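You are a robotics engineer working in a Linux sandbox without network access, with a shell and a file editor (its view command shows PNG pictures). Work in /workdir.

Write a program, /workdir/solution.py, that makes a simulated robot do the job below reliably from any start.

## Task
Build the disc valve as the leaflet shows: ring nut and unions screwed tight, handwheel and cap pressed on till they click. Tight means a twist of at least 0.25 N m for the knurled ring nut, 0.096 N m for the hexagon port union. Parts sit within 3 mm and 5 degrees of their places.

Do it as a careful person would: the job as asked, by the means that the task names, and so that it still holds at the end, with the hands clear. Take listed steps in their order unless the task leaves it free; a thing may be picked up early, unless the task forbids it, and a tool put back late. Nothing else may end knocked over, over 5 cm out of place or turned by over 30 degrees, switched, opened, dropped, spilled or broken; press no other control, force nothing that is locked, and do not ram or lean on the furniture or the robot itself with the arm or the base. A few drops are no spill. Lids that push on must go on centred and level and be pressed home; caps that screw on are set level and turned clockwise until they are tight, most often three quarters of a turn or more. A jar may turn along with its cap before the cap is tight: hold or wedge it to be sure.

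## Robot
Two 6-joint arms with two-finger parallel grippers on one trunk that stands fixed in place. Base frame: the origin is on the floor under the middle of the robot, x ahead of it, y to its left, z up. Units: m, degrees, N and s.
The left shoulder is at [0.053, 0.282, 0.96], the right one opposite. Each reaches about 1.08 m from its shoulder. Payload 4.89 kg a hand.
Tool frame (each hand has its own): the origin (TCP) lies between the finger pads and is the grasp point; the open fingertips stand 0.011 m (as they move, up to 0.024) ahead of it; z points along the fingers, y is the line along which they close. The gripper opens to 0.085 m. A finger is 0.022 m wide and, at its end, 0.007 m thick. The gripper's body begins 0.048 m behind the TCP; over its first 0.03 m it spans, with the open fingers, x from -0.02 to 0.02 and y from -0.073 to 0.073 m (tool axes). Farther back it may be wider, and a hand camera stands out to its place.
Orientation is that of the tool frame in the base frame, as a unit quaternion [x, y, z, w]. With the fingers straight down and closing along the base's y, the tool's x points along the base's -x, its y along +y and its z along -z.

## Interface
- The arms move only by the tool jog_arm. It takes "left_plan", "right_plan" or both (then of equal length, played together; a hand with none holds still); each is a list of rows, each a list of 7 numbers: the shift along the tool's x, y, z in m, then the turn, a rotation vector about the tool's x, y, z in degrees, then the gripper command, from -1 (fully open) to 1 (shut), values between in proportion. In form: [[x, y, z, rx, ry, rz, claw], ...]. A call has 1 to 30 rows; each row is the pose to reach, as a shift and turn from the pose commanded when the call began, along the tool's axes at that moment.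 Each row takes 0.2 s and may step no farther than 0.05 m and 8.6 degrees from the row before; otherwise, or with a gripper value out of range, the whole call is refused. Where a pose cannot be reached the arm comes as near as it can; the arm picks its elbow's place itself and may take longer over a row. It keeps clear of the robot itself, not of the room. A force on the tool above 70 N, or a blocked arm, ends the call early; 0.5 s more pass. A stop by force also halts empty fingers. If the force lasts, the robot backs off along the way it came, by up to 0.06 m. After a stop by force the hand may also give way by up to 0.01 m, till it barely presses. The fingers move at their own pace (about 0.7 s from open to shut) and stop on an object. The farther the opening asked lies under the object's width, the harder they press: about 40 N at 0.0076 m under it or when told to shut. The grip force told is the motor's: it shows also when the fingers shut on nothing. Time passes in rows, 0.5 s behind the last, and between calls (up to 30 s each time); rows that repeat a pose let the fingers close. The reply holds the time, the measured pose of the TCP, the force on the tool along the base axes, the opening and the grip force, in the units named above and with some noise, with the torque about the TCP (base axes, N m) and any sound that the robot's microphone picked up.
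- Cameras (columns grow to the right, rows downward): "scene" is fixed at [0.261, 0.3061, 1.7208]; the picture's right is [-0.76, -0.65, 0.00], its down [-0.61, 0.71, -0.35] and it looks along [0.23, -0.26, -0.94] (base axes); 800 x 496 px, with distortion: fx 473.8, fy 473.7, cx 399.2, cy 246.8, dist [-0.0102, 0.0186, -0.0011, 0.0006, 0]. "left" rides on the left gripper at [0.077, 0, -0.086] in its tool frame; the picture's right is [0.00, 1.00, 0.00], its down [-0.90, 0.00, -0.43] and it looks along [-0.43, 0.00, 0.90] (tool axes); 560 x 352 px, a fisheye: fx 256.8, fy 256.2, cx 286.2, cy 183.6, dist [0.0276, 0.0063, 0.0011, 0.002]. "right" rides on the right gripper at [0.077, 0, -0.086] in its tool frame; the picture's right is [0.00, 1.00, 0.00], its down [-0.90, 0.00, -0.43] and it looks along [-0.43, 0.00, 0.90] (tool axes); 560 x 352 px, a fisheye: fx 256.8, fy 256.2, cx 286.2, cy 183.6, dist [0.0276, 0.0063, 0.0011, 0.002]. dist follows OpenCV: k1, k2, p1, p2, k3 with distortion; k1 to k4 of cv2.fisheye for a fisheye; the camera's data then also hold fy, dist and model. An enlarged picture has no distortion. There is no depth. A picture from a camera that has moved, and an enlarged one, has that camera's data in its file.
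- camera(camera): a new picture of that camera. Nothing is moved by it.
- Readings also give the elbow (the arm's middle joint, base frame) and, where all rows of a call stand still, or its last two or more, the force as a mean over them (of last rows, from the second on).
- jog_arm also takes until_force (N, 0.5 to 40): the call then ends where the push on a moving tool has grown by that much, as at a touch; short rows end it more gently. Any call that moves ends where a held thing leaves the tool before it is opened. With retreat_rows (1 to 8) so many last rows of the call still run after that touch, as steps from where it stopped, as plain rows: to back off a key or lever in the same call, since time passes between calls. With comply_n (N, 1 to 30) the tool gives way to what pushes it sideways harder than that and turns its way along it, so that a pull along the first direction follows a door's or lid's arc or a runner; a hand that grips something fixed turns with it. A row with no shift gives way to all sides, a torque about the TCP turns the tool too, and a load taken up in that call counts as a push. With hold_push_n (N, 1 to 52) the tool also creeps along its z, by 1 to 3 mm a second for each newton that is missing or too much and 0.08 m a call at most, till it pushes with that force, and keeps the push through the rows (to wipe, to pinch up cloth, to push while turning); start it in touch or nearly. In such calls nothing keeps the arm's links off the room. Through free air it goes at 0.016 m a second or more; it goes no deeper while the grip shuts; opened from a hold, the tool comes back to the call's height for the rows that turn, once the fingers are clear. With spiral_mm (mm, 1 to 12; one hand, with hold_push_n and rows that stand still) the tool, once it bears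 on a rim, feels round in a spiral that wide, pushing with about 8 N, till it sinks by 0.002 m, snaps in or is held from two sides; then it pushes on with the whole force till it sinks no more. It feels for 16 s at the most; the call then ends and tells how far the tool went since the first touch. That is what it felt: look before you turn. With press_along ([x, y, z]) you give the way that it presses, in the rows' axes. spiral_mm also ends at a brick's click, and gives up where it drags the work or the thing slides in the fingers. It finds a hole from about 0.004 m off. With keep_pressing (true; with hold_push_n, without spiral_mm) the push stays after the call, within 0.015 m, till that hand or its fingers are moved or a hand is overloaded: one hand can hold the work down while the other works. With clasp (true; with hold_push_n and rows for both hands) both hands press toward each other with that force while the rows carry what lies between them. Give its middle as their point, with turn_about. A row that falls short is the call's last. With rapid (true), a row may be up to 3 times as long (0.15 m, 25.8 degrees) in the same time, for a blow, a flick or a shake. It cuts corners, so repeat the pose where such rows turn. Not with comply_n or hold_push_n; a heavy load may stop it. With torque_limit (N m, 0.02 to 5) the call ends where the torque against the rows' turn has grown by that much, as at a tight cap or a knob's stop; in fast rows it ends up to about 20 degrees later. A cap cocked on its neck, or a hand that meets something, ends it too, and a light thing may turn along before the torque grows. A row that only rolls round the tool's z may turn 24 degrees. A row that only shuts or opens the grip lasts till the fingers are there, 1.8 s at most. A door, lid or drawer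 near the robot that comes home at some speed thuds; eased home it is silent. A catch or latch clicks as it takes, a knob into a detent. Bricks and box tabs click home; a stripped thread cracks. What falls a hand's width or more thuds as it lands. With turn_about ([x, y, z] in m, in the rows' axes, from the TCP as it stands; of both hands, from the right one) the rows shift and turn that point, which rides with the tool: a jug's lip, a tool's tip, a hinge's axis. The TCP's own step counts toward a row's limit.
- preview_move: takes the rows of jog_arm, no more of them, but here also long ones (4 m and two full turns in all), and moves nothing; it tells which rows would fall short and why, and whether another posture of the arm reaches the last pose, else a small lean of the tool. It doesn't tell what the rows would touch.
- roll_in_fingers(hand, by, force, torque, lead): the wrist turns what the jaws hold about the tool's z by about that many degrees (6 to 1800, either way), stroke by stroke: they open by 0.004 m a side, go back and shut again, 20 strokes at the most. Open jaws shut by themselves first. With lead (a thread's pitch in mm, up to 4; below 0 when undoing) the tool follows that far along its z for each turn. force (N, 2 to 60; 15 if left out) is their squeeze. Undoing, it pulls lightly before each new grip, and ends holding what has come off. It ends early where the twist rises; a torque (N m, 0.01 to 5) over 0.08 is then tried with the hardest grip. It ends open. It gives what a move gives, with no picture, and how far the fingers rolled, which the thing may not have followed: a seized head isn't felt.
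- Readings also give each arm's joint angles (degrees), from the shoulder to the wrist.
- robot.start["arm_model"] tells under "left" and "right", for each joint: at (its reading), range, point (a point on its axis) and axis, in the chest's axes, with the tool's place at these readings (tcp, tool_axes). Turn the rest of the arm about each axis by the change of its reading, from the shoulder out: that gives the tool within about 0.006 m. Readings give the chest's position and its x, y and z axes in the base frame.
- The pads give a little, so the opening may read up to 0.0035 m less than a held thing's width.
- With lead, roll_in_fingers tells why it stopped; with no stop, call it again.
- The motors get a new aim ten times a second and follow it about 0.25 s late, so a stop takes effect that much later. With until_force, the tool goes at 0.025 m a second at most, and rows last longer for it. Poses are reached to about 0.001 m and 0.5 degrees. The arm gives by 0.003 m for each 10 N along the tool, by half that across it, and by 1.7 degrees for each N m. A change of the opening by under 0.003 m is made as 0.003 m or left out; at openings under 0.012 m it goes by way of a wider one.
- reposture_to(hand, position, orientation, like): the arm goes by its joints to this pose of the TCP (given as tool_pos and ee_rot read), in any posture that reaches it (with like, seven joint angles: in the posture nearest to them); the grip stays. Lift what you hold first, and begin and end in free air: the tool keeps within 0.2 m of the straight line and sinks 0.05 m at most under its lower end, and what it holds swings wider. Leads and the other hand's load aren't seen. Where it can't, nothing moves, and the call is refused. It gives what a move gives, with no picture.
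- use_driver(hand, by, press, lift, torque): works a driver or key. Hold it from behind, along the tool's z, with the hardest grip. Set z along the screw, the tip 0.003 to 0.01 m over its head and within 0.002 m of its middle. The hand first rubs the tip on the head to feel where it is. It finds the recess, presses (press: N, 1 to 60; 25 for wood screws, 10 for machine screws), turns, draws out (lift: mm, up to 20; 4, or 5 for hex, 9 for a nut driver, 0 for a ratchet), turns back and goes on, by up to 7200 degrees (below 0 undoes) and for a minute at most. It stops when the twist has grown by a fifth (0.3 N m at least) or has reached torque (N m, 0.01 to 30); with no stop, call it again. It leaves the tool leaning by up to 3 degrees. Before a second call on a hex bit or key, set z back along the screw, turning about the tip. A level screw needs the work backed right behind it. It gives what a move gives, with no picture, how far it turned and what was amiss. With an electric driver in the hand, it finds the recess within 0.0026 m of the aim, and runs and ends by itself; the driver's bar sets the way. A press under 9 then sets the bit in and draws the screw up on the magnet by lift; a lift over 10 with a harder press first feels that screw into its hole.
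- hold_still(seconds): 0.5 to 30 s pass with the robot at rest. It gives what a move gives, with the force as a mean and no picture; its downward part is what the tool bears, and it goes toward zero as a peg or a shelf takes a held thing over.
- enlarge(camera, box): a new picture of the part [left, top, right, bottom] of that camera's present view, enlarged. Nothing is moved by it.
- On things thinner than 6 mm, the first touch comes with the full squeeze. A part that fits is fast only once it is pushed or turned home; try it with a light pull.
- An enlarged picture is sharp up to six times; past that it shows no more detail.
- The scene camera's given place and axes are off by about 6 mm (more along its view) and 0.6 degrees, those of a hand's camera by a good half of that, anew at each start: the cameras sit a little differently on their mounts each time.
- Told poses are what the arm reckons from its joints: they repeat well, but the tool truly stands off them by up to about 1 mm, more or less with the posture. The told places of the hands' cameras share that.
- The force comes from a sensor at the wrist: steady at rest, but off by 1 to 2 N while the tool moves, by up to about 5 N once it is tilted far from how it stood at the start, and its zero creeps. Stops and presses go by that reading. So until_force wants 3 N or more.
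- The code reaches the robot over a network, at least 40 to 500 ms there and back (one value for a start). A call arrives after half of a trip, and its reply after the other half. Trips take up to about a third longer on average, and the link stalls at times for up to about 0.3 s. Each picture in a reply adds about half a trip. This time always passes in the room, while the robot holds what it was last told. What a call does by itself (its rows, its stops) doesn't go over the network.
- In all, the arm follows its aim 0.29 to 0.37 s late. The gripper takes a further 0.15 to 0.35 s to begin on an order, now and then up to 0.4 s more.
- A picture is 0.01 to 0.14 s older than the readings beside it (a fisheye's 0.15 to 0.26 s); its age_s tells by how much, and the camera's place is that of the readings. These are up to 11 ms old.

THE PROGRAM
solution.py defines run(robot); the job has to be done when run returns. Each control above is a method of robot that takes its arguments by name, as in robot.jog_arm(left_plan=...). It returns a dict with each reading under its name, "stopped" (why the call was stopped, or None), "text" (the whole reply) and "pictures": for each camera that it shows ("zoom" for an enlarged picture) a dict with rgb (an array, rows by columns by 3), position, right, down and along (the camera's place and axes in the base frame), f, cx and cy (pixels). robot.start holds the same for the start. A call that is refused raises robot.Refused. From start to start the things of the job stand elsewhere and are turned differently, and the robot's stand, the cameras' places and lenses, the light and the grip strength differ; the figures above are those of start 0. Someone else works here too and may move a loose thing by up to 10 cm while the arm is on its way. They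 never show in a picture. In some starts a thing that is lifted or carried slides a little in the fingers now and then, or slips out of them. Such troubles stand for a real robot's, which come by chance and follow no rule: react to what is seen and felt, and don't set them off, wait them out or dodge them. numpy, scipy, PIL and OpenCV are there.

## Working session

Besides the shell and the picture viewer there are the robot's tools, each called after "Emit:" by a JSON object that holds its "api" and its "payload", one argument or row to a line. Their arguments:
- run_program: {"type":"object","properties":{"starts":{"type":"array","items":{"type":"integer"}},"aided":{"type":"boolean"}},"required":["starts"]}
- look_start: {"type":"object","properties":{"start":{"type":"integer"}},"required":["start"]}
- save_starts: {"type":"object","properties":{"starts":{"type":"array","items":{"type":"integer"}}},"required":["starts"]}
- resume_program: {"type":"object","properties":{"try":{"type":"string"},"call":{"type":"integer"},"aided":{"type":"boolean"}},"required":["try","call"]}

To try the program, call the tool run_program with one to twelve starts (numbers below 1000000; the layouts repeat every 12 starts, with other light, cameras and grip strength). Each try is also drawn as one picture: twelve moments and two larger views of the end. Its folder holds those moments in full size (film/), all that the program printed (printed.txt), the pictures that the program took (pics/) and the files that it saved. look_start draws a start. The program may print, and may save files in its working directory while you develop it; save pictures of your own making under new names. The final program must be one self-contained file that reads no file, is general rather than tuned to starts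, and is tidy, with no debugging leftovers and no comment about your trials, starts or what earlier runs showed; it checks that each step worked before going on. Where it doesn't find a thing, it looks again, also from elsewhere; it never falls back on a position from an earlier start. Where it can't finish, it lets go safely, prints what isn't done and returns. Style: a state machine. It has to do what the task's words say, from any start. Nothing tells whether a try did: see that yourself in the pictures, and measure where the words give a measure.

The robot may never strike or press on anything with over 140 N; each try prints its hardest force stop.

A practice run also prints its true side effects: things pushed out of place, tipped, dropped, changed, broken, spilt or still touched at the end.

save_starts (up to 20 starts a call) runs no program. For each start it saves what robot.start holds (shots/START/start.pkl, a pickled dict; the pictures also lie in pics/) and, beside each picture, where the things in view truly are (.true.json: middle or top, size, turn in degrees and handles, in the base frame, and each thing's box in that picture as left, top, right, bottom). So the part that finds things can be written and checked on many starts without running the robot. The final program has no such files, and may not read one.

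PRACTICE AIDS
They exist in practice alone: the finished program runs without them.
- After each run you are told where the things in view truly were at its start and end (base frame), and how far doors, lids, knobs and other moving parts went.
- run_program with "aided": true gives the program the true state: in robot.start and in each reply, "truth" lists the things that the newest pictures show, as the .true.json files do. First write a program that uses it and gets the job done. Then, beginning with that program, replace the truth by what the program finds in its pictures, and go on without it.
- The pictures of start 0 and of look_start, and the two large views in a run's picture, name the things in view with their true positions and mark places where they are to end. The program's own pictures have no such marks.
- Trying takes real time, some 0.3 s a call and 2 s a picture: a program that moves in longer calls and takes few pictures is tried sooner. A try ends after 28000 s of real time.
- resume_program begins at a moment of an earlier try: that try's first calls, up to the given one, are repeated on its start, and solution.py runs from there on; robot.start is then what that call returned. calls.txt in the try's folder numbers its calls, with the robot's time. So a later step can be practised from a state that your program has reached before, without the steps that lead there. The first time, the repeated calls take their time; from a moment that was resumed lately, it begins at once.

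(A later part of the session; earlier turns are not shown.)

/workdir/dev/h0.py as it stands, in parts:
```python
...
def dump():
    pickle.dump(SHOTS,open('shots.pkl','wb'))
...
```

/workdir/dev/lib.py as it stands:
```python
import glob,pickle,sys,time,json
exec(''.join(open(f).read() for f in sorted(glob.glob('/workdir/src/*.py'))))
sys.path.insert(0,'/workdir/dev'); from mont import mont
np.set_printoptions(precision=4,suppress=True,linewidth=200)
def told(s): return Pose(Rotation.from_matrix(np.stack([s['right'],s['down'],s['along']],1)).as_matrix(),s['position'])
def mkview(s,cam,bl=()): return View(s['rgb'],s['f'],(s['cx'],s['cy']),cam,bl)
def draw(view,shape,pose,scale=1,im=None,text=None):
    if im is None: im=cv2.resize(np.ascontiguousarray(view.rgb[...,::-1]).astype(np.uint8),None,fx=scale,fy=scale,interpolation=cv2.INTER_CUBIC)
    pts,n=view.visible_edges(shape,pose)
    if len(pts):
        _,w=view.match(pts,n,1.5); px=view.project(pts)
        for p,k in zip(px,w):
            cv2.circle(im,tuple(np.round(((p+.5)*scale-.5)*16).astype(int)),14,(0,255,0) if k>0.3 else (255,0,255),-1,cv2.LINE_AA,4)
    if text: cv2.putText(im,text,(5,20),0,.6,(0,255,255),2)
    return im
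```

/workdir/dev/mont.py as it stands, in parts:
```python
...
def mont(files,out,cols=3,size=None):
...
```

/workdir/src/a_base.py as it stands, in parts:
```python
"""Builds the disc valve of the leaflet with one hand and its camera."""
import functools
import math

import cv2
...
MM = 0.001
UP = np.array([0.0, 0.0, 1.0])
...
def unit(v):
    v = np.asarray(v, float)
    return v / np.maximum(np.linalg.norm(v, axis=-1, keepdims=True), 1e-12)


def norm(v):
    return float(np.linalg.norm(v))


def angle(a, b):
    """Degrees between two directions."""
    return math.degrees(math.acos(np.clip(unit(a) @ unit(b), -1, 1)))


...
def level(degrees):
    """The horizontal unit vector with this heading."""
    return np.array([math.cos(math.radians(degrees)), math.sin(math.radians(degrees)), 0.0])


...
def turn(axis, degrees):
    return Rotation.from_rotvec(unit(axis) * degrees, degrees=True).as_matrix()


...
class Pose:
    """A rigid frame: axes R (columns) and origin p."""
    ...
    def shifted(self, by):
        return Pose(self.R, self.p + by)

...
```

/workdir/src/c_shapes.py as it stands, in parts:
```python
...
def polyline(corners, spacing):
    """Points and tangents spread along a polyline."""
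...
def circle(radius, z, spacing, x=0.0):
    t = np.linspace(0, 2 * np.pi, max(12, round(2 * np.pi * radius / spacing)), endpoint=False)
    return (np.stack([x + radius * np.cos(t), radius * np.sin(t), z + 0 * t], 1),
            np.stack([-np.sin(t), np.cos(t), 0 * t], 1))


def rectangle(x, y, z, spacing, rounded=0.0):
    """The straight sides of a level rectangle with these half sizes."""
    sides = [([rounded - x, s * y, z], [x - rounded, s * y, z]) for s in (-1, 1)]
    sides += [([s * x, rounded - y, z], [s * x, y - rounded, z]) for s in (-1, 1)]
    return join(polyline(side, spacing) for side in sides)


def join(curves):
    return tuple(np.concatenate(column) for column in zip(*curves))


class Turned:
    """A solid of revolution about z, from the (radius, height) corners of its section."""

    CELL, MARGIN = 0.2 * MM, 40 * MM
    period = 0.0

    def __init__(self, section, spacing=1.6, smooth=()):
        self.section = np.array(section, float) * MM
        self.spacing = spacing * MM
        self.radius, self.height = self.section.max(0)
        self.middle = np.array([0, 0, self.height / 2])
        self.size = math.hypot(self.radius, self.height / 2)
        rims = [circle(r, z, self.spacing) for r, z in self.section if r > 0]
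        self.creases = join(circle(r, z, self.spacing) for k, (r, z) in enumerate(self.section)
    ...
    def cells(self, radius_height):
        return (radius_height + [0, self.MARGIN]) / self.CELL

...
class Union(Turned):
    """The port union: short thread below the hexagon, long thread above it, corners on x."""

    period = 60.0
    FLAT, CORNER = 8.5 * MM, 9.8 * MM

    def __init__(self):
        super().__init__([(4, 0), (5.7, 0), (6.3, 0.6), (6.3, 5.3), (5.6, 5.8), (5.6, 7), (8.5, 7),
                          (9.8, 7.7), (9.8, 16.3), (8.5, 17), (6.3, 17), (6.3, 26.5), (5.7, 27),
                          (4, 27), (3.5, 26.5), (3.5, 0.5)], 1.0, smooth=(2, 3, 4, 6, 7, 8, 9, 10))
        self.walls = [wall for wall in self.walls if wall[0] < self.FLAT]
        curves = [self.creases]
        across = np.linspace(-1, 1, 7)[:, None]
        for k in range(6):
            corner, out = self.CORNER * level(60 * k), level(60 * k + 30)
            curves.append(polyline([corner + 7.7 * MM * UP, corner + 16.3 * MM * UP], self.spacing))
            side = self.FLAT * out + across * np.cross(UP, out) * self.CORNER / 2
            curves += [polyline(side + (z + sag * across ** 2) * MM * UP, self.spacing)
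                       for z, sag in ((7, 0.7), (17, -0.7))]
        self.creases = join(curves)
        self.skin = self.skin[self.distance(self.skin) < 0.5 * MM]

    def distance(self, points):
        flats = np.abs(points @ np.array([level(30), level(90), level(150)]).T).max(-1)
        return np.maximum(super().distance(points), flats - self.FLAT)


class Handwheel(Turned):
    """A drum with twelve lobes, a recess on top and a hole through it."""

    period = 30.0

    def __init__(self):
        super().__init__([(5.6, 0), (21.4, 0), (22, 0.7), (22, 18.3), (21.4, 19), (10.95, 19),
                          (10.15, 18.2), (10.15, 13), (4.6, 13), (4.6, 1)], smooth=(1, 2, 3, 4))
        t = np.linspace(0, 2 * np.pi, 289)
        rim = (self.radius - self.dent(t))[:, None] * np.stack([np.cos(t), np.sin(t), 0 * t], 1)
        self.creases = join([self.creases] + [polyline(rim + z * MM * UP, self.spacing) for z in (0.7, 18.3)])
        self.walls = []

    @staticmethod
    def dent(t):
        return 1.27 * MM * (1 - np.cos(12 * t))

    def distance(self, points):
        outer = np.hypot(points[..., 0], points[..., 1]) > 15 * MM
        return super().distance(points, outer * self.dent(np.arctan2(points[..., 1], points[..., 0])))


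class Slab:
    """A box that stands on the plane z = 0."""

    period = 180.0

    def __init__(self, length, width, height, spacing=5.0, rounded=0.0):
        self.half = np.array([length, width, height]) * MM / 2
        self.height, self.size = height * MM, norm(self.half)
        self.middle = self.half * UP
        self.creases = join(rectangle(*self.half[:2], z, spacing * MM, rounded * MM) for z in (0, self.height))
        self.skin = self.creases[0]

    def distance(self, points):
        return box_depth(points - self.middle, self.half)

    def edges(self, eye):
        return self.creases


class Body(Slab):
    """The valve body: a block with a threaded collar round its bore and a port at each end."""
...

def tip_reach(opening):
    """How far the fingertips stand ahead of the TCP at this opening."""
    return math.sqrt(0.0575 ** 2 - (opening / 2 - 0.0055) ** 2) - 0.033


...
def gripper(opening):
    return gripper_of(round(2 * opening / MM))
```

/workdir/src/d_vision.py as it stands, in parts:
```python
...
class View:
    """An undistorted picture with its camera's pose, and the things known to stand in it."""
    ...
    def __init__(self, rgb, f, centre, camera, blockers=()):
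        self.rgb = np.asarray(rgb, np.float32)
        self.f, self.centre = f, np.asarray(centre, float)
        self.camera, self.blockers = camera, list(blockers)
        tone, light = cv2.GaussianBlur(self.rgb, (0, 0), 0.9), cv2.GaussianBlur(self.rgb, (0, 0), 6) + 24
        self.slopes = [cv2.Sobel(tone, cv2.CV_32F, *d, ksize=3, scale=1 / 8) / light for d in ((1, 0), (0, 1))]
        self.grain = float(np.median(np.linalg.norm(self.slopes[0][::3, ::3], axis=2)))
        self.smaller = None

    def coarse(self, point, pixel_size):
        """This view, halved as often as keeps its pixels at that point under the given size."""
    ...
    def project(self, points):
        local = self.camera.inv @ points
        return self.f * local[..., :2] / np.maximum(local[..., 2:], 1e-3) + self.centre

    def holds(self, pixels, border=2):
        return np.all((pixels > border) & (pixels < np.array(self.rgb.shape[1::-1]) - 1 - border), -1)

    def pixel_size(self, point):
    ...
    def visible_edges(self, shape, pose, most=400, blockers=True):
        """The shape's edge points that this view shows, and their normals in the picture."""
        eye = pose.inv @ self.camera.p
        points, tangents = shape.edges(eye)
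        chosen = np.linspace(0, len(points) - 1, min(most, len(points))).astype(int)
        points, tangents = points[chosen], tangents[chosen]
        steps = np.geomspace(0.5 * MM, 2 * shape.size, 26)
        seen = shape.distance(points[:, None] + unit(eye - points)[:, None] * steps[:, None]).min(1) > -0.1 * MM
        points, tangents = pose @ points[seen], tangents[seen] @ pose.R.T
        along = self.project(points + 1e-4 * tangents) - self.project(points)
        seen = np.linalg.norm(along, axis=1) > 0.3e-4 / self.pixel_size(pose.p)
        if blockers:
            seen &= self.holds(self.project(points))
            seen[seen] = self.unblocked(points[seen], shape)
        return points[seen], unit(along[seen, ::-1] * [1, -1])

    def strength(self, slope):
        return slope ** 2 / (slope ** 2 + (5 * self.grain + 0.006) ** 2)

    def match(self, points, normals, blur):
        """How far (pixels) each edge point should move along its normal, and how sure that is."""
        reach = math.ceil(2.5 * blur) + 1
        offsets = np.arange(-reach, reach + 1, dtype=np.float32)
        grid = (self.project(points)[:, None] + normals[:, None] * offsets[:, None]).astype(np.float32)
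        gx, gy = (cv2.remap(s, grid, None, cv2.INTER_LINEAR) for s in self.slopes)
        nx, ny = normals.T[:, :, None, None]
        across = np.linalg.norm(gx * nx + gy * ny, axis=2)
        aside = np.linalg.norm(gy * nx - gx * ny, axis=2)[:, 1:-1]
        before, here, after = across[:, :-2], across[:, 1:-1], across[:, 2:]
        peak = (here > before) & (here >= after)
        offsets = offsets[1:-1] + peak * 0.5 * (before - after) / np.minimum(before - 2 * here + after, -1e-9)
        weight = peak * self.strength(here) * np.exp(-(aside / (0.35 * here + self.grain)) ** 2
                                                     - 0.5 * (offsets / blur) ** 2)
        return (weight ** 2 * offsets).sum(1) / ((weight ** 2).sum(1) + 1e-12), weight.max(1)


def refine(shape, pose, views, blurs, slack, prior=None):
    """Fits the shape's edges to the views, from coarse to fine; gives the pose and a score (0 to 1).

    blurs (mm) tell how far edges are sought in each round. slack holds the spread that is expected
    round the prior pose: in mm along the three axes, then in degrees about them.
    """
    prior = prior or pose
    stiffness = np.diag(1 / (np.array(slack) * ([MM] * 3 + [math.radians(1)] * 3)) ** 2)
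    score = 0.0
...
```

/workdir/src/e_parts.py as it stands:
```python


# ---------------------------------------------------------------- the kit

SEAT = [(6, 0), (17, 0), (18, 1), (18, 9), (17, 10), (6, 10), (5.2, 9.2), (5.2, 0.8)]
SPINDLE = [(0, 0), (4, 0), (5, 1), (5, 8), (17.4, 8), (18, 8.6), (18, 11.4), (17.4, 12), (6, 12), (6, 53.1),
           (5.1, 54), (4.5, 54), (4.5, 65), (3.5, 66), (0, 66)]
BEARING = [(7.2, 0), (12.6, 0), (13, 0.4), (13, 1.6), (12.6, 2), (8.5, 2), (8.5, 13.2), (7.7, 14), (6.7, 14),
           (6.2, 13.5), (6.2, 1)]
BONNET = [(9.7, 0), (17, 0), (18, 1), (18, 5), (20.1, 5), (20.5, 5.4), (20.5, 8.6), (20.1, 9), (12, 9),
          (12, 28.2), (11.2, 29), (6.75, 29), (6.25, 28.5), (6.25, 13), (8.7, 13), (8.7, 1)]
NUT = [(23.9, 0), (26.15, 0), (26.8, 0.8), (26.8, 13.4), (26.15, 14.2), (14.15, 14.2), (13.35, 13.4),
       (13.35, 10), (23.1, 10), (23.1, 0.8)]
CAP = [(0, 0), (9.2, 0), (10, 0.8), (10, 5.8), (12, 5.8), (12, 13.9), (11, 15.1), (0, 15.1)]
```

View /tmp/m.png

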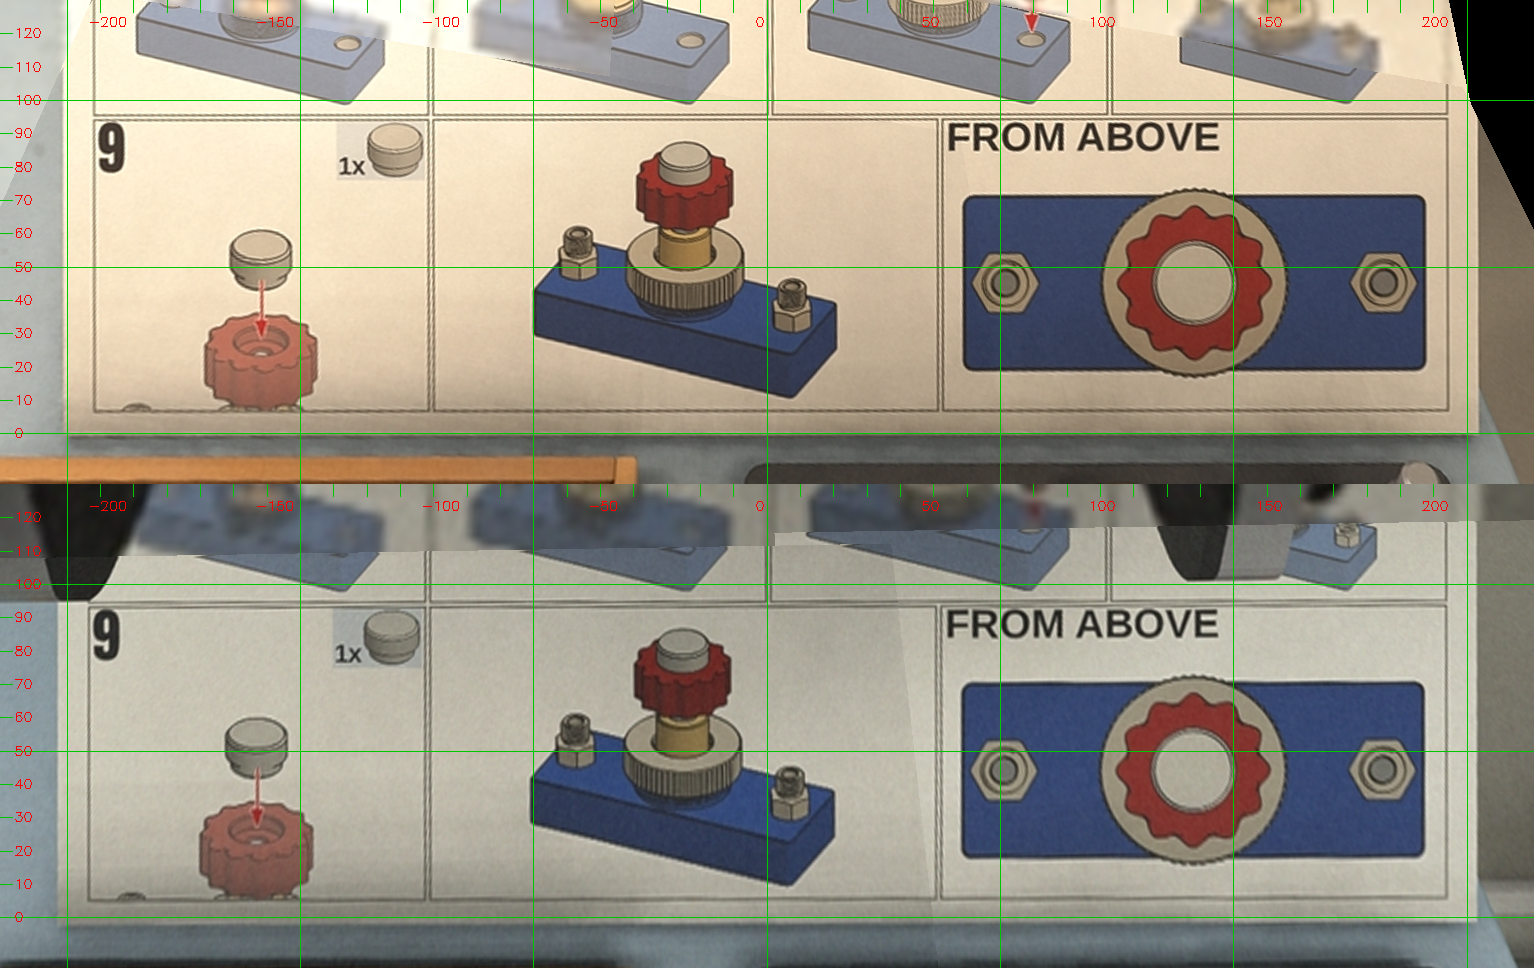

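```bash
cd /workdir; cat >> src/c_shapes.py <<'E'
E
python3 - <<'E'
import re
p='/workdir/src/c_shapes.py'; s=open(p).read()
s=s.replace('''def tip_reach(opening):''','''class Leaflet:
    """The card that leans back from its foot on the x axis, and the room behind it."""

    period, middle, size = 360.0, np.array([0.1, 0.0, 0.0]), 0.5
    CARD = Pose(turn([1, 0, 0], 60))

    def __init__(self):
        spacing = 8 * MM
        outline = polyline(np.array([[-210, 90, 0], [-210, 0, 0], [210, 0, 0], [210, 90, 0]]) * MM, 2 * spacing)
        panels = [polyline(np.array(line) * MM, 2 * spacing)
                  for line in ([[-200, 94.5, 0], [200, 94.5, 0]], [[51, 7, 0], [51, 94, 0]])]
        plan, tangents = join([rectangle(68.7 * MM, 25.8 * MM, 0, spacing), circle(27.5 * MM, 0, spacing),
                               circle(12.2 * MM, 0, spacing)])
        points, tangents = join([outline, *panels, (plan + [126.7 * MM, 45.3 * MM, 0], tangents)])
        self.creases = self.CARD @ points, self.CARD @ tangents
        self.skin = self.CARD @ (np.array([[x, y, 0] for x in (-210, 210) for y in (0, 306)]) * MM)

    def distance(self, points):
        x, y, z = np.moveaxis(points, -1, 0)
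        return np.maximum.reduce([points @ self.CARD.z, np.abs(x) - 0.21, z - 0.265, y - 0.2])

    def edges(self, eye):
        return self.creases


def tip_reach(opening):''')
s=s.replace('''        self.skin = self.creases[0]

    def distance(self, points):
        return box_depth''','''        self.skin = self.creases[0]

    def distance(self, points):
        return box_depth''')
open(p,'w').write(s)
p='/workdir/src/d_vision.py'; s=open(p).read()
s=s.replace('''        self.smaller = None

''','''        self.shown = cv2.erode(np.uint8(self.rgb.max(2) > 0), np.ones((5, 5)), borderValue=0) > 0
        self.smaller = None

''')
s=s.replace('''    def holds(self, pixels, border=2):
        return np.all((pixels > border) & (pixels < np.array(self.rgb.shape[1::-1]) - 1 - border), -1)
''','''    def cells(self, pixels):
        """The rows and columns of these pixels, kept within the picture."""
        return tuple(np.clip(np.round(pixels[..., 1 - k]), 0, self.shown.shape[k] - 1).astype(np.int32)
                     for k in (0, 1))
''')
s=s.replace("seen &= self.holds(self.project(points))","seen &= self.shown[self.cells(self.project(points))]")
s=s.replace('''    def match(self, points, normals, blur):''','''    @functools.cached_property
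    def edge_maps(self):
        """For each direction of the normal, how much more an edge shows than round about."""
        gx, gy = self.slopes
        xx, xy, yy = (gx * gx).sum(2), (gx * gy).sum(2), (gy * gy).sum(2)
        maps = []
        for k in range(self.DIRECTIONS):
            nx, ny, _ = level(180 * k / self.DIRECTIONS).tolist()
            across = np.maximum(xx * nx * nx + 2 * xy * nx * ny + yy * ny * ny, 0)
            aside, across = xx + yy - across, np.sqrt(across)
            weight = self.strength(across) * np.exp(-aside / (0.35 * across + self.grain) ** 2)
            maps.append((weight - 0.6 * cv2.GaussianBlur(weight, (0, 0), 4)) * self.shown)
        return np.float32(maps)

    def votes(self, maps, shape, pose, shifts):
        """How well the shape's edges lie on the maps when it is shifted in y (rows) and x (columns).

        The view has to look straight down.
        """
        points, normals = self.visible_edges(shape, pose, 140, blockers=False)
        moves = (self.f / (self.camera.p[2] - points[:, 2]))[:, None, None] * shifts[:, None] * [1, -1]
        rows, columns = self.cells(self.project(points)[:, None] + moves)
        layers = np.round(np.arctan2(*normals.T[::-1]) / np.pi * self.DIRECTIONS).astype(np.int32) % self.DIRECTIONS
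        rows = (layers[:, None] * maps.shape[1] + rows) * maps.shape[2]
        return maps.take(rows[:, :, None] + columns[:, None, :]).sum(0) / (len(points) + 3)

    def cover(self, shape, pose):
        """The mask of the pixels within the shape's outline."""
        hull = cv2.convexHull(np.round(self.project(pose @ shape.skin)).astype(np.int32))
        return cv2.fillConvexPoly(np.zeros(self.shown.shape, np.uint8), hull, 1) > 0

    def match(self, points, normals, blur):''')
s=s.replace('''def refine(shape''','''def to_pixels(picture, rays):
    """Where a picture shows these directions of its camera's frame."""
    if picture.get("model") == "fisheye":
        off = np.arctan2(np.hypot(rays[..., 0], rays[..., 1]), rays[..., 2])
        bent = off * (1 + sum(k * off ** (2 * n + 2) for n, k in enumerate(picture["dist"])))
        flat = bent[..., None] * unit(rays[..., :2])
    else:
        flat = rays[..., :2] / np.maximum(rays[..., 2:], 1e-3)
    return flat * [picture["f"], picture.get("fy", picture["f"])] + [picture["cx"], picture["cy"]]


def overhead(pictures, camera, target, reach, pixel_size):
    """Joins pictures from one camera pose into a view straight down on the square round the target."""
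    down, count = Pose(np.diag([1.0, -1.0, -1.0]), camera.p), round(2 * reach / pixel_size)
    offset = down.inv @ target
    f, centre = offset[2] / pixel_size, count / 2 - offset[:2] / pixel_size
    grid = np.stack(np.meshgrid(np.arange(count), np.arange(count)), -1) - centre
    rays = np.dstack([grid, np.full((count, count), f)]) @ (down.R.T @ camera.R)
    rgb = np.zeros((count, count, 3), np.float32)
    for picture in pictures:
        pixels = to_pixels(picture, rays).astype(np.float32)
        tile = cv2.remap(np.float32(picture["rgb"]) + 1, pixels, None, cv2.INTER_LINEAR)
        inset = np.minimum(pixels, np.array(picture["rgb"].shape[1::-1]) - 1 - pixels).min(2)
        both = (inset > 0) & (rgb[..., 1] > 0)
        if both.sum() > 1000:
            tile *= np.median(rgb[both][::7] / tile[both][::7], axis=0)
        share = np.where(both, np.minimum(inset / 25, 1), inset > 0)[..., None]
        rgb += share * (tile - rgb)
    return View(rgb, f, centre, down)


def stances(shape, tilts, heights):
    """Poses of the shape with its middle over the origin and its lowest point at one of the heights."""
    step = min(15.0, math.degrees(5 * MM / shape.size)) if tilts != (0,) or not shape.period else shape.yaw_step
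    poses = []
    for tilt in tilts:
        sine = math.sin(math.radians(tilt))
        yaws = np.linspace(0, 360, max(1, math.ceil(360 * sine / step - 0.01)), endpoint=False)
        spins = np.arange(0, shape.period, shape.yaw_step) if shape.period else [0]
        for yaw, spin in itertools.product(yaws, spins):
            R = turn(UP, yaw) @ turn([0, 1, 0], tilt) @ turn(UP, spin)
            x, y, _ = R @ shape.middle
            poses += [Pose(R, [-x, -y, height - (shape.skin @ R[2]).min()]) for height in heights]
    return poses


def scan(shape, poses, views, centre, reach, step, count, taken=()):
    """The best few placings of the poses within reach of the centre, by their edges alone.

    The edges of the things in taken don't count.
    """
    views = [view.coarse(centre, step) for view in views]
    maps = [view.edge_maps.copy() for view in views]
    for (view, layers), thing in itertools.product(zip(views, maps), taken):
        layers[:, view.cover(*thing)] = 0
    across = math.ceil(reach / (40 * step))
    middles = ((np.arange(across) + 0.5) * 2 / across - 1) * reach
    shifts = np.arange(-reach / across, reach / across + step / 2, step)
    found = []
    for x, y, pose in itertools.product(middles, middles, poses):
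        pose = pose.shifted(centre + [x, y, 0])
        votes = sum(view.votes(layers, shape, pose, shifts) for view, layers in zip(views, maps))
        row, column = np.unravel_index(votes.argmax(), votes.shape)
        found.append((votes[row, column] / len(views), pose.shifted([shifts[column], shifts[row], 0])))
    best = []
    for votes, pose in sorted(found, key=lambda pair: -pair[0])[:400]:
        near = [other for _, other in best if norm(other @ shape.middle - pose @ shape.middle) < 0.4 * shape.size]
        if len(best) < count and len(near) < count / 2 and all(angle(other.z, pose.z) > 20 for other in near):
            best.append((votes, pose))
    return best


def refine(shape''')
open(p,'w').write(s)
p='/workdir/src/a_base.py'; s=open(p).read()
s=s.replace("import functools\n","import functools\nimport itertools\n"); open(p,'w').write(s)
p='/workdir/src/c_shapes.py'; s=open(p).read()
s=s.replace("    period = 0.0\n","    period = 0.0\n").replace("    period = 60.0\n","    period, yaw_step = 60.0, 30.0\n").replace("    period = 30.0\n","    period, yaw_step = 30.0, 10.0\n").replace("    period = 180.0\n","    period, yaw_step = 180.0, 3.0\n").replace("period, middle, size = 360.0, np.array([0.1, 0.0, 0.0]), 0.5","period, yaw_step, middle, size = 360.0, 2.0, np.array([0.1, 0.0, 0.0]), 0.5")
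open(p,'w').write(s)
open('/workdir/src/e_parts.py','a').write('''PLUG_GAUGE = [(0, 0), (10, 0), (10, 18), (7, 18), (7, 64), (10, 64), (10, 79), (9, 80), (0, 80)]
RING_GAUGE = [(10, 0), (24, 0), (24, 21), (23, 22), (10.6, 22), (10, 21.4)]
''')
E
cat > dev/data.py <<'E'
exec(open('/workdir/dev/lib.py').read())
def load(i,run='021'):
    D=pickle.load(open(f'/workdir/runs/{run}_start{i}/data.pkl','rb')); D['M']=Pose(*D['mount']); D['B']=Pose(*D['body']); return D
def mosaic(D,S,target,reach=.3,px=.0006,M=None):
    tool=Pose(*S[0]['tool']); tool=Pose(camera_R(S[0])@D['told'][0].T,tool.p)
    v=overhead(S,tool@(M or D['M']),target,reach,px); v.blockers.append((gripper(S[0]['opening']),tool)); return v
def camera_R(s): return told(s).R
SH=dict(leaflet=Leaflet(),body=Body(),case=Slab(192,252,26),big=Slab(200,138,16,rounded=6),small=Slab(164,60,16,rounded=6),wheel=Handwheel(),bonnet=Turned(BONNET),ring=Turned(RING_GAUGE),nut=Turned(NUT,smooth=(2,3)),seat=Turned(SEAT),spindle=Turned(SPINDLE),bearing=Turned(BEARING),plug=Turned(PLUG_GAUGE),union=Union(),cap=Turned(CAP))
NAME=dict(seat='white valve seat',spindle='slotted valve spindle',bearing='bronze thrust bearing',bonnet='brass valve bonnet',nut='knurled ring nut',wheel='red valve handwheel',cap='white handwheel cap',union='hexagon port union',body='blue valve body',leaflet='disc valve leaflet',case='wooden gauge case',big='black kit board',small='black kit board',ring='steel ring gauge',plug='steel plug gauge')
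def truths(D,n):
    T=D['T'][NAME[n]]
    if n in('big','small'): T=[t for t in T if (t['size'][0]>.18)==(n=='big')]
    return T
def miss(D,n,P):
    best=None
    for t in truths(D,n):
        c=np.array(t['centre']); m=P@SH[n].middle
        if n=='leaflet': m=P@[0,.0965,.1325]
        if n=='body': m=P@[0,0,.019]
        e=(norm(m-c)*1000,angle(P.z,UP)-t['tilt'])
        if best is None or e[0]<best[0]: best=e
    return best
E
cat > dev/s3.py <<'E'
exec(open('/workdir/dev/data.py').read())
for i in map(int,sys.argv[1].split(',')):
    D=load(i); K=np.array([*D['K'][:2],D['B'].p[2]]); V=[mosaic(D,S[1:],K) for S in D['survey']]; taken=[]; ims=[None,None]
    for n in SH:
        sh=SH[n]; t0=time.time(); big=n in('leaflet','body','case','big','small')
        if big: P=stances(sh,(0,),[0]); step=.0025
        else: P=stances(sh,(90,) if n=='union' else (0,),[0,.016] if n!='spindle' else [.008]); step=.0015
        for rep in range(2 if n=='union' else 1):
            C=scan(sh,P,V,K,.27,step,6,taken); t1=time.time()
            R=[(refine(sh,p,V,[2.5,1.5,1,.6],[5,5,.5,.1,.1,3] if big else [3,3,8,10,10,10]),v) for v,p in C]
            R.sort(key=lambda r:-r[0][1]); (p,s),v=R[0]
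            print(i,f'{n:8s} {t1-t0:.1f}s {time.time()-t1:.1f}s',' | '.join(f'{v:.2f} {s:.2f} {miss(D,n,p)[0]:.0f}' + (f' {miss(D,n,p)[1]:.0f}' if miss(D,n,p)[0]<6 else '') for (p,s),v in R[:5]))
            if n not in('big','small') and miss(D,n,p)[0]<8: taken.append((sh,p))
            for k in (0,1): ims[k]=draw(V[k],sh,p,im=ims[k])
    mont(ims,f'/tmp/f{i}.png',2)
E
time python3 dev/s3.py 4
```

```text
4 leaflet  5.9s 0.1s 0.36 0.67 3 0 | 0.26 0.20 468 | 0.17 0.17 387 | 0.11 0.12 137
4 body     2.0s 0.3s 0.50 0.70 1 0 | 0.25 0.25 171 | 0.25 0.20 153 | 0.28 0.17 155 | 0.18 0.16 231
4 case     1.4s 0.2s 0.39 0.76 1 0 | 0.24 0.44 157 | 0.21 0.34 232 | 0.23 0.30 247 | 0.18 0.25 315
4 big      1.4s 0.1s 0.48 0.79 1 0 | 0.26 0.35 137 | 0.24 0.32 256 | 0.23 0.16 201 | 0.25 0.15 257
4 small    1.4s 0.1s 0.45 0.62 2 0 | 0.32 0.44 186 | 0.32 0.42 228 | 0.33 0.34 119 | 0.28 0.28 246
4 wheel    0.5s 0.2s 0.44 0.68 2 1 | 0.28 0.68 2 1 | 0.32 0.27 416 | 0.26 0.25 222 | 0.27 0.24 194
4 bonnet   0.1s 0.1s 0.44 0.63 2 1 | 0.34 0.46 70 | 0.31 0.41 66 | 0.29 0.40 66 | 0.26 0.40 73
4 ring     0.2s 0.2s 0.33 0.52 2 1 | 0.51 0.50 2 1 | 0.26 0.38 406 | 0.25 0.28 374 | 0.27 0.27 381
4 nut      0.1s 0.1s 0.33 0.56 3 0 | 0.34 0.56 3 -0 | 0.37 0.23 179 | 0.35 0.22 147 | 0.29 0.19 179
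4 seat     0.1s 0.1s 0.62 0.63 2 10 | 0.42 0.61 2 10 | 0.36 0.50 137 | 0.29 0.46 138 | 0.41 0.09 102
4 spindle  0.1s 0.1s 0.33 0.52 2 1 | 0.16 0.35 139 | 0.15 0.24 266 | 0.18 0.17 211 | 0.15 0.17 279
4 bearing  0.1s 0.1s 0.46 0.50 146 | 0.49 0.45 2 1 | 0.46 0.45 97 | 0.49 0.42 98 | 0.48 0.40 146
4 plug     0.2s 0.1s 0.21 0.39 130 | 0.24 0.34 179 | 0.18 0.34 3 2 | 0.30 0.33 4 2 | 0.18 0.24 120
4 union    6.1s 0.2s 0.26 0.28 69 | 0.26 0.28 47 | 0.26 0.23 109 | 0.28 0.22 111 | 0.28 0.22 108
4 union    12.3s 0.2s 0.26 0.28 69 | 0.26 0.28 47 | 0.26 0.23 109 | 0.28 0.22 111 | 0.28 0.22 108
4 cap      0.1s 0.1s 0.55 0.74 183 | 0.57 0.72 133 | 0.52 0.72 134 | 0.57 0.71 183 | 0.59 0.48 93
real	0m30.013s
user	0m29.910s
sys	0m0.239s
```

```bash
cd /workdir; cat > dev/s4.py <<'E'
exec(open('/workdir/dev/data.py').read())
rows=[]
for i in range(12):
    D=load(i); K=np.array([*D['K'][:2],D['B'].p[2]]); V=[mosaic(D,S[1:],K) for S in D['survey']]
    for n in ('union','nut','spindle','bearing','bonnet','seat','cap','plug'):
        for t in truths(D,n):
            for v in V[:1] if n!='union' else V:
                c=np.round(v.project(np.array(t['centre']))).astype(int); r=60 if n!='union' else 40
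                im=cv2.getRectSubPix(v.rgb,(2*r,2*r),tuple(map(float,c))); rows.append(cv2.resize(np.clip(im[...,::-1],0,255).astype(np.uint8),(140,140),interpolation=cv2.INTER_CUBIC))
mont(rows,'/tmp/m.png',11)
E
python3 dev/s4.py
```

```text
(no output)
```

View /tmp/m.png

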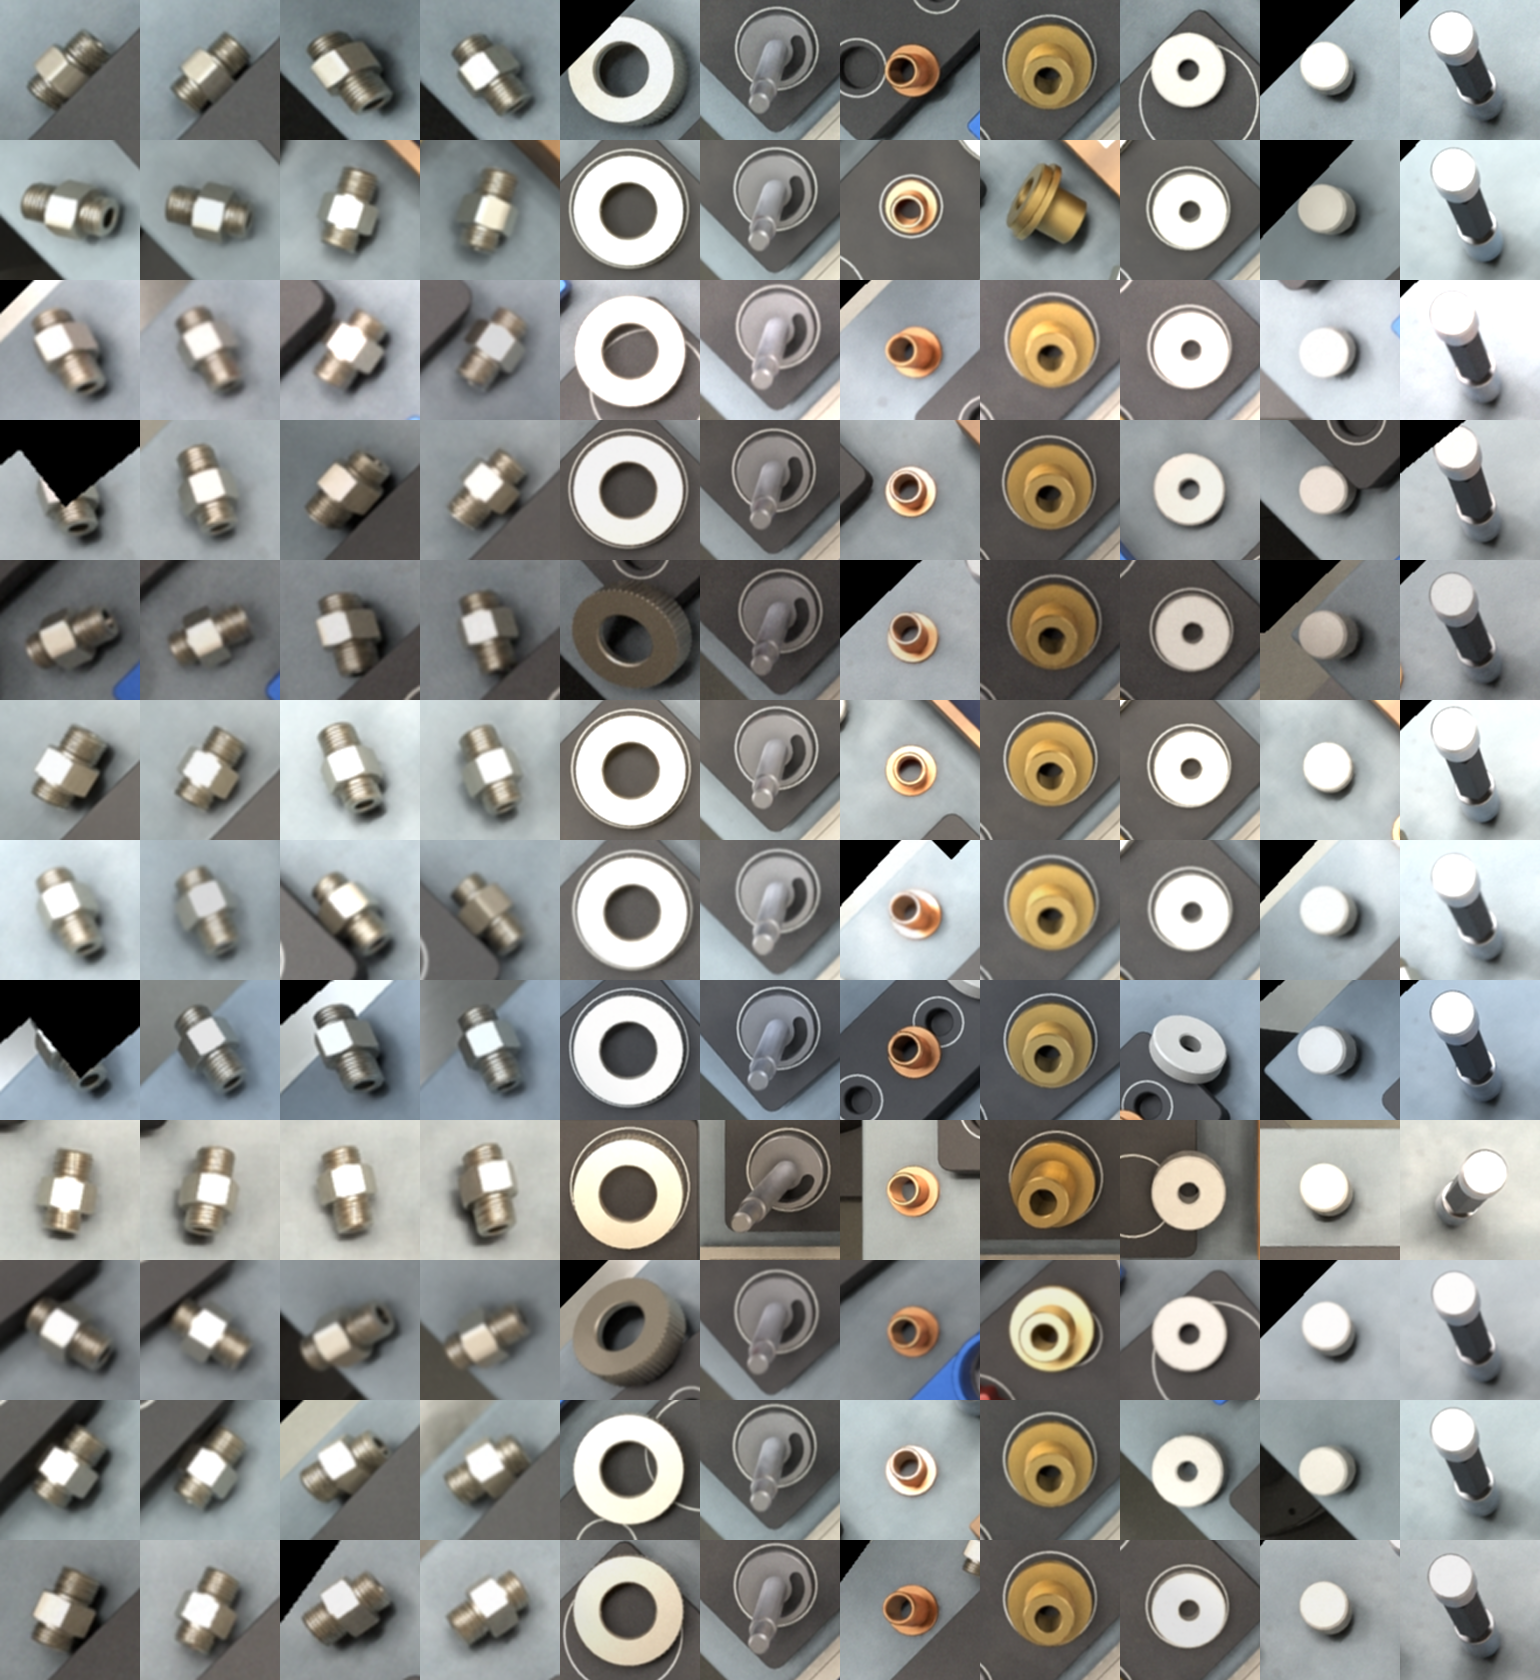

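```bash
cd /workdir; cat > dev/s5.py <<'E'
exec(open('/workdir/dev/data.py').read())
import os
# true poses by local search round the truth
out={}
for i in range(12):
    D=load(i); K=np.array([*D['K'][:2],D['B'].p[2]]); V=[mosaic(D,S[1:],K) for S in D['survey']]; out[i]={}
    for n,sh in SH.items():
        for j,t in enumerate(truths(D,n)):
            c=np.array(t['centre']); big=n in('leaflet','body','case','big','small')
            if big:
                P=Pose(turn(UP,t['yaw']),[*c[:2],K[2]])
                if n=='leaflet': P=P@Pose(None,[0,-.0965,0])
                C=[P]
            else:
                C=[]
                for yaw in (range(0,360,15) if t['tilt'] else [0]):
                    for spin in (np.arange(0,sh.period,sh.yaw_step) if sh.period else [0]):
                        R=turn(UP,yaw)@turn([0,1,0],t['tilt'])@turn(UP,spin); C.append(Pose(R,c-R@sh.middle))
            R=[refine(sh,p,V,[1.5,1,.6],[2,2,.5,.1,.1,3] if big else [1,1,1,4,4,8]) for p in C]
            p,s=max(R,key=lambda r:r[1]); out[i][n,j]=(p.R,p.p,s)
    print(i,' '.join(f'{n[:4]}{s:.2f}' for (n,j),(_,_,s) in out[i].items()),flush=True)
pickle.dump(out,open('/workdir/dev/true021.pkl','wb'))
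E
python3 dev/s5.py; cat > dev/s6.py <<'E'
exec(open('/workdir/dev/data.py').read())
TP=pickle.load(open('/workdir/dev/true021.pkl','rb')); S={}
for i in range(12):
    D=load(i); K=np.array([*D['K'][:2],D['B'].p[2]]); V=[mosaic(D,s[1:],K) for s in D['survey']]
    for v in V:
        x=np.log(cv2.GaussianBlur(v.rgb,(0,0),2)+4); m=v.cover(SH['big'],Pose(*TP[i]['big',0][:2]))|v.cover(SH['small'],Pose(*TP[i]['small',0][:2]))
        ref=np.median(x[m&v.shown],0); x=x-ref; f=np.dstack([x.mean(2),x[...,0]-x[...,2],x[...,1]-(x[...,0]+x[...,2])/2]); used=np.zeros_like(m)
        for (n,j),(R,p,s) in TP[i].items():
            c=v.cover(SH[n],Pose(R,p)); used|=c; c=(cv2.erode(np.uint8(c),np.ones((5,5)))>0)&v.shown
            if c.sum()>300: S.setdefault(n,[]).append(np.percentile(f[c],[25,50,75],axis=0))
        near=(cv2.dilate(np.uint8(v.cover(SH['body'],D['B'])),np.ones((81,81)))>0)&~used
        S.setdefault('table',[]).append(np.percentile(f[near],[25,50,75],axis=0)); S.setdefault('ref',[]).append(np.tile([ref.mean(),ref[0]-ref[2],ref[1]-ref[::2].mean()],(3,1)))
for n,a in S.items():
    a=np.array(a); print(f'{n:8s}',' | '.join(f'{w} lo25 {a[:,0,k].min():.2f} med {a[:,1,k].min():.2f}..{a[:,1,k].max():.2f} hi75 {a[:,2,k].max():.2f}' for k,w in enumerate(('L','W','G'))))
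E
python3 dev/s6.py
```

```text
0 leaf0.57 body0.69 case0.70 big0.65 smal0.65 whee0.63 bonn0.60 ring0.48 nut0.72 seat0.61 spin0.56 bear0.55 plug0.34 unio0.39 unio0.50 cap0.53
1 leaf0.62 body0.74 case0.75 big0.68 smal0.75 whee0.67 bonn0.51 ring0.53 nut0.77 seat0.67 spin0.58 bear0.65 plug0.35 unio0.47 unio0.39 cap0.62
2 leaf0.62 body0.70 case0.79 big0.69 smal0.71 whee0.66 bonn0.62 ring0.45 nut0.80 seat0.63 spin0.55 bear0.50 plug0.36 unio0.41 unio0.39 cap0.66
3 leaf0.65 body0.74 case0.74 big0.80 smal0.74 whee0.69 bonn0.66 ring0.55 nut0.74 seat0.71 spin0.60 bear0.48 plug0.37 unio0.40 unio0.43 cap0.62
4 leaf0.67 body0.70 case0.76 big0.79 smal0.62 whee0.68 bonn0.62 ring0.50 nut0.57 seat0.63 spin0.52 bear0.50 plug0.35 unio0.41 unio0.43 cap0.62
5 leaf0.60 body0.75 case0.76 big0.74 smal0.73 whee0.68 bonn0.64 ring0.54 nut0.66 seat0.67 spin0.58 bear0.48 plug0.37 unio0.55 unio0.46 cap0.68
6 leaf0.72 body0.69 case0.82 big0.76 smal0.75 whee0.65 bonn0.61 ring0.56 nut0.74 seat0.60 spin0.55 bear0.45 plug0.34 unio0.36 unio0.30 cap0.59
7 leaf0.62 body0.74 case0.78 big0.77 smal0.59 whee0.69 bonn0.67 ring0.51 nut0.79 seat0.77 spin0.58 bear0.59 plug0.34 unio0.39 unio0.47 cap0.60
8 leaf0.65 body0.74 case0.84 big0.78 smal0.62 whee0.69 bonn0.68 ring0.56 nut0.78 seat0.65 spin0.60 bear0.59 plug0.32 unio0.46 unio0.44 cap0.63
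9 leaf0.57 body0.74 case0.79 big0.71 smal0.65 whee0.66 bonn0.74 ring0.51 nut0.59 seat0.64 spin0.57 bear0.52 plug0.36 unio0.33 unio0.40 cap0.65
10 leaf0.70 body0.75 case0.74 big0.71 smal0.66 whee0.69 bonn0.64 ring0.54 nut0.77 seat0.61 spin0.57 bear0.52 plug0.33 unio0.36 unio0.37 cap0.67
11 leaf0.65 body0.71 case0.85 big0.73 smal0.64 whee0.69 bonn0.63 ring0.51 nut0.81 seat0.65 spin0.57 bear0.56 plug0.30 unio0.50 unio0.48 cap0.65
leaflet  L lo25 0.20 med 0.63..0.85 hi75 1.03 | W lo25 -0.08 med -0.02..0.09 hi75 0.10 | G lo25 -0.04 med 0.00..0.04 hi75 0.04
body     L lo25 0.20 med 0.30..0.52 hi75 0.65 | W lo25 -1.18 med -1.16..-0.61 hi75 -0.49 | G lo25 -0.05 med -0.04..0.04 hi75 0.06
case     L lo25 -0.16 med -0.06..0.19 hi75 0.69 | W lo25 -0.52 med -0.44..-0.17 hi75 0.52 | G lo25 -0.12 med -0.11..-0.08 hi75 0.04
big      L lo25 -0.26 med -0.10..0.02 hi75 0.22 | W lo25 -0.09 med -0.08..-0.01 hi75 0.01 | G lo25 -0.02 med -0.01..0.02 hi75 0.03
small    L lo25 -0.14 med -0.07..0.19 hi75 0.24 | W lo25 -0.10 med -0.10..-0.01 hi75 0.13 | G lo25 -0.02 med -0.02..0.02 hi75 0.02
wheel    L lo25 -0.59 med -0.18..0.52 hi75 0.58 | W lo25 0.47 med 0.55..1.20 hi75 1.27 | G lo25 -0.48 med -0.46..-0.24 hi75 -0.21
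bonnet   L lo25 -0.09 med 0.07..0.84 hi75 0.92 | W lo25 0.09 med 0.19..0.71 hi75 0.83 | G lo25 0.09 med 0.11..0.18 hi75 0.20
ring     L lo25 0.28 med 0.81..1.10 hi75 1.14 | W lo25 -0.26 med -0.19..0.05 hi75 0.06 | G lo25 -0.02 med -0.02..0.02 hi75 0.02
nut      L lo25 -0.11 med 0.10..1.09 hi75 1.12 | W lo25 -0.19 med -0.18..0.16 hi75 0.19 | G lo25 -0.01 med -0.01..0.05 hi75 0.05
seat     L lo25 0.70 med 0.82..1.10 hi75 1.12 | W lo25 -0.18 med -0.17..0.05 hi75 0.05 | G lo25 -0.01 med -0.01..0.03 hi75 0.03
spindle  L lo25 0.02 med 0.16..0.44 hi75 0.53 | W lo25 -0.13 med -0.11..-0.03 hi75 -0.01 | G lo25 -0.02 med -0.02..0.01 hi75 0.02
bearing  L lo25 -0.34 med -0.04..0.69 hi75 1.00 | W lo25 0.02 med 0.13..0.71 hi75 0.89 | G lo25 -0.03 med -0.02..0.05 hi75 0.08
plug     L lo25 -0.48 med 0.14..0.84 hi75 1.17 | W lo25 -0.25 med -0.20..-0.05 hi75 0.06 | G lo25 -0.02 med -0.01..0.02 hi75 0.03
union    L lo25 -0.05 med 0.16..0.58 hi75 0.89 | W lo25 -0.16 med -0.10..0.12 hi75 0.17 | G lo25 -0.00 med 0.01..0.05 hi75 0.06
cap      L lo25 0.60 med 0.67..1.12 hi75 1.13 | W lo25 -0.20 med -0.20..0.04 hi75 0.04 | G lo25 -0.01 med -0.01..0.03 hi75 0.03
table    L lo25 0.26 med 0.41..0.61 hi75 0.66 | W lo25 -0.23 med -0.22..-0.13 hi75 -0.13 | G lo25 0.00 med 0.01..0.04 hi75 0.04
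ref      L lo25 4.26 med 4.26..4.83 hi75 4.83 | W lo25 -0.06 med -0.06..0.20 hi75 0.20 | G lo25 -0.03 med -0.03..0.01 hi75 0.01
```

```bash
cd /workdir; cat > dev/s7.py <<'E'
exec(open('/workdir/dev/data.py').read())
TP=pickle.load(open('/workdir/dev/true021.pkl','rb')); ims=[]
for i in (0,8):
    D=load(i); K=np.array([*D['K'][:2],D['B'].p[2]])
    for n in ('plug','ring'):
        P=Pose(None,[*truths(D,n)[0]['centre'][:2],K[2]]); 
        for S in D['survey']:
            cam=Pose(*S[0]['tool'])@D['M']; c=P@SH[n].middle; ray=unit(c-cam.p); x=unit(np.cross(UP,ray)); look=Pose(np.stack([-x,np.cross(ray,-x),ray],1),cam.p)
            f=norm(c-cam.p)/.00022; g=np.dstack([*np.meshgrid(np.arange(380)-190,np.arange(380)-190),np.full((380,380),f)])@(look.R.T@cam.R); im=np.zeros((380,380,3),np.uint8)
            for p in S: cv2.remap(p['rgb'],to_pixels(p,g).astype(np.float32),None,cv2.INTER_CUBIC,im,cv2.BORDER_TRANSPARENT)
            v=View(im,f,(190,190),look); ims.append(draw(v,SH[n],P))
mont(ims,'/tmp/m.png',4)
E
python3 dev/s7.py
```

```text
(no output)
```

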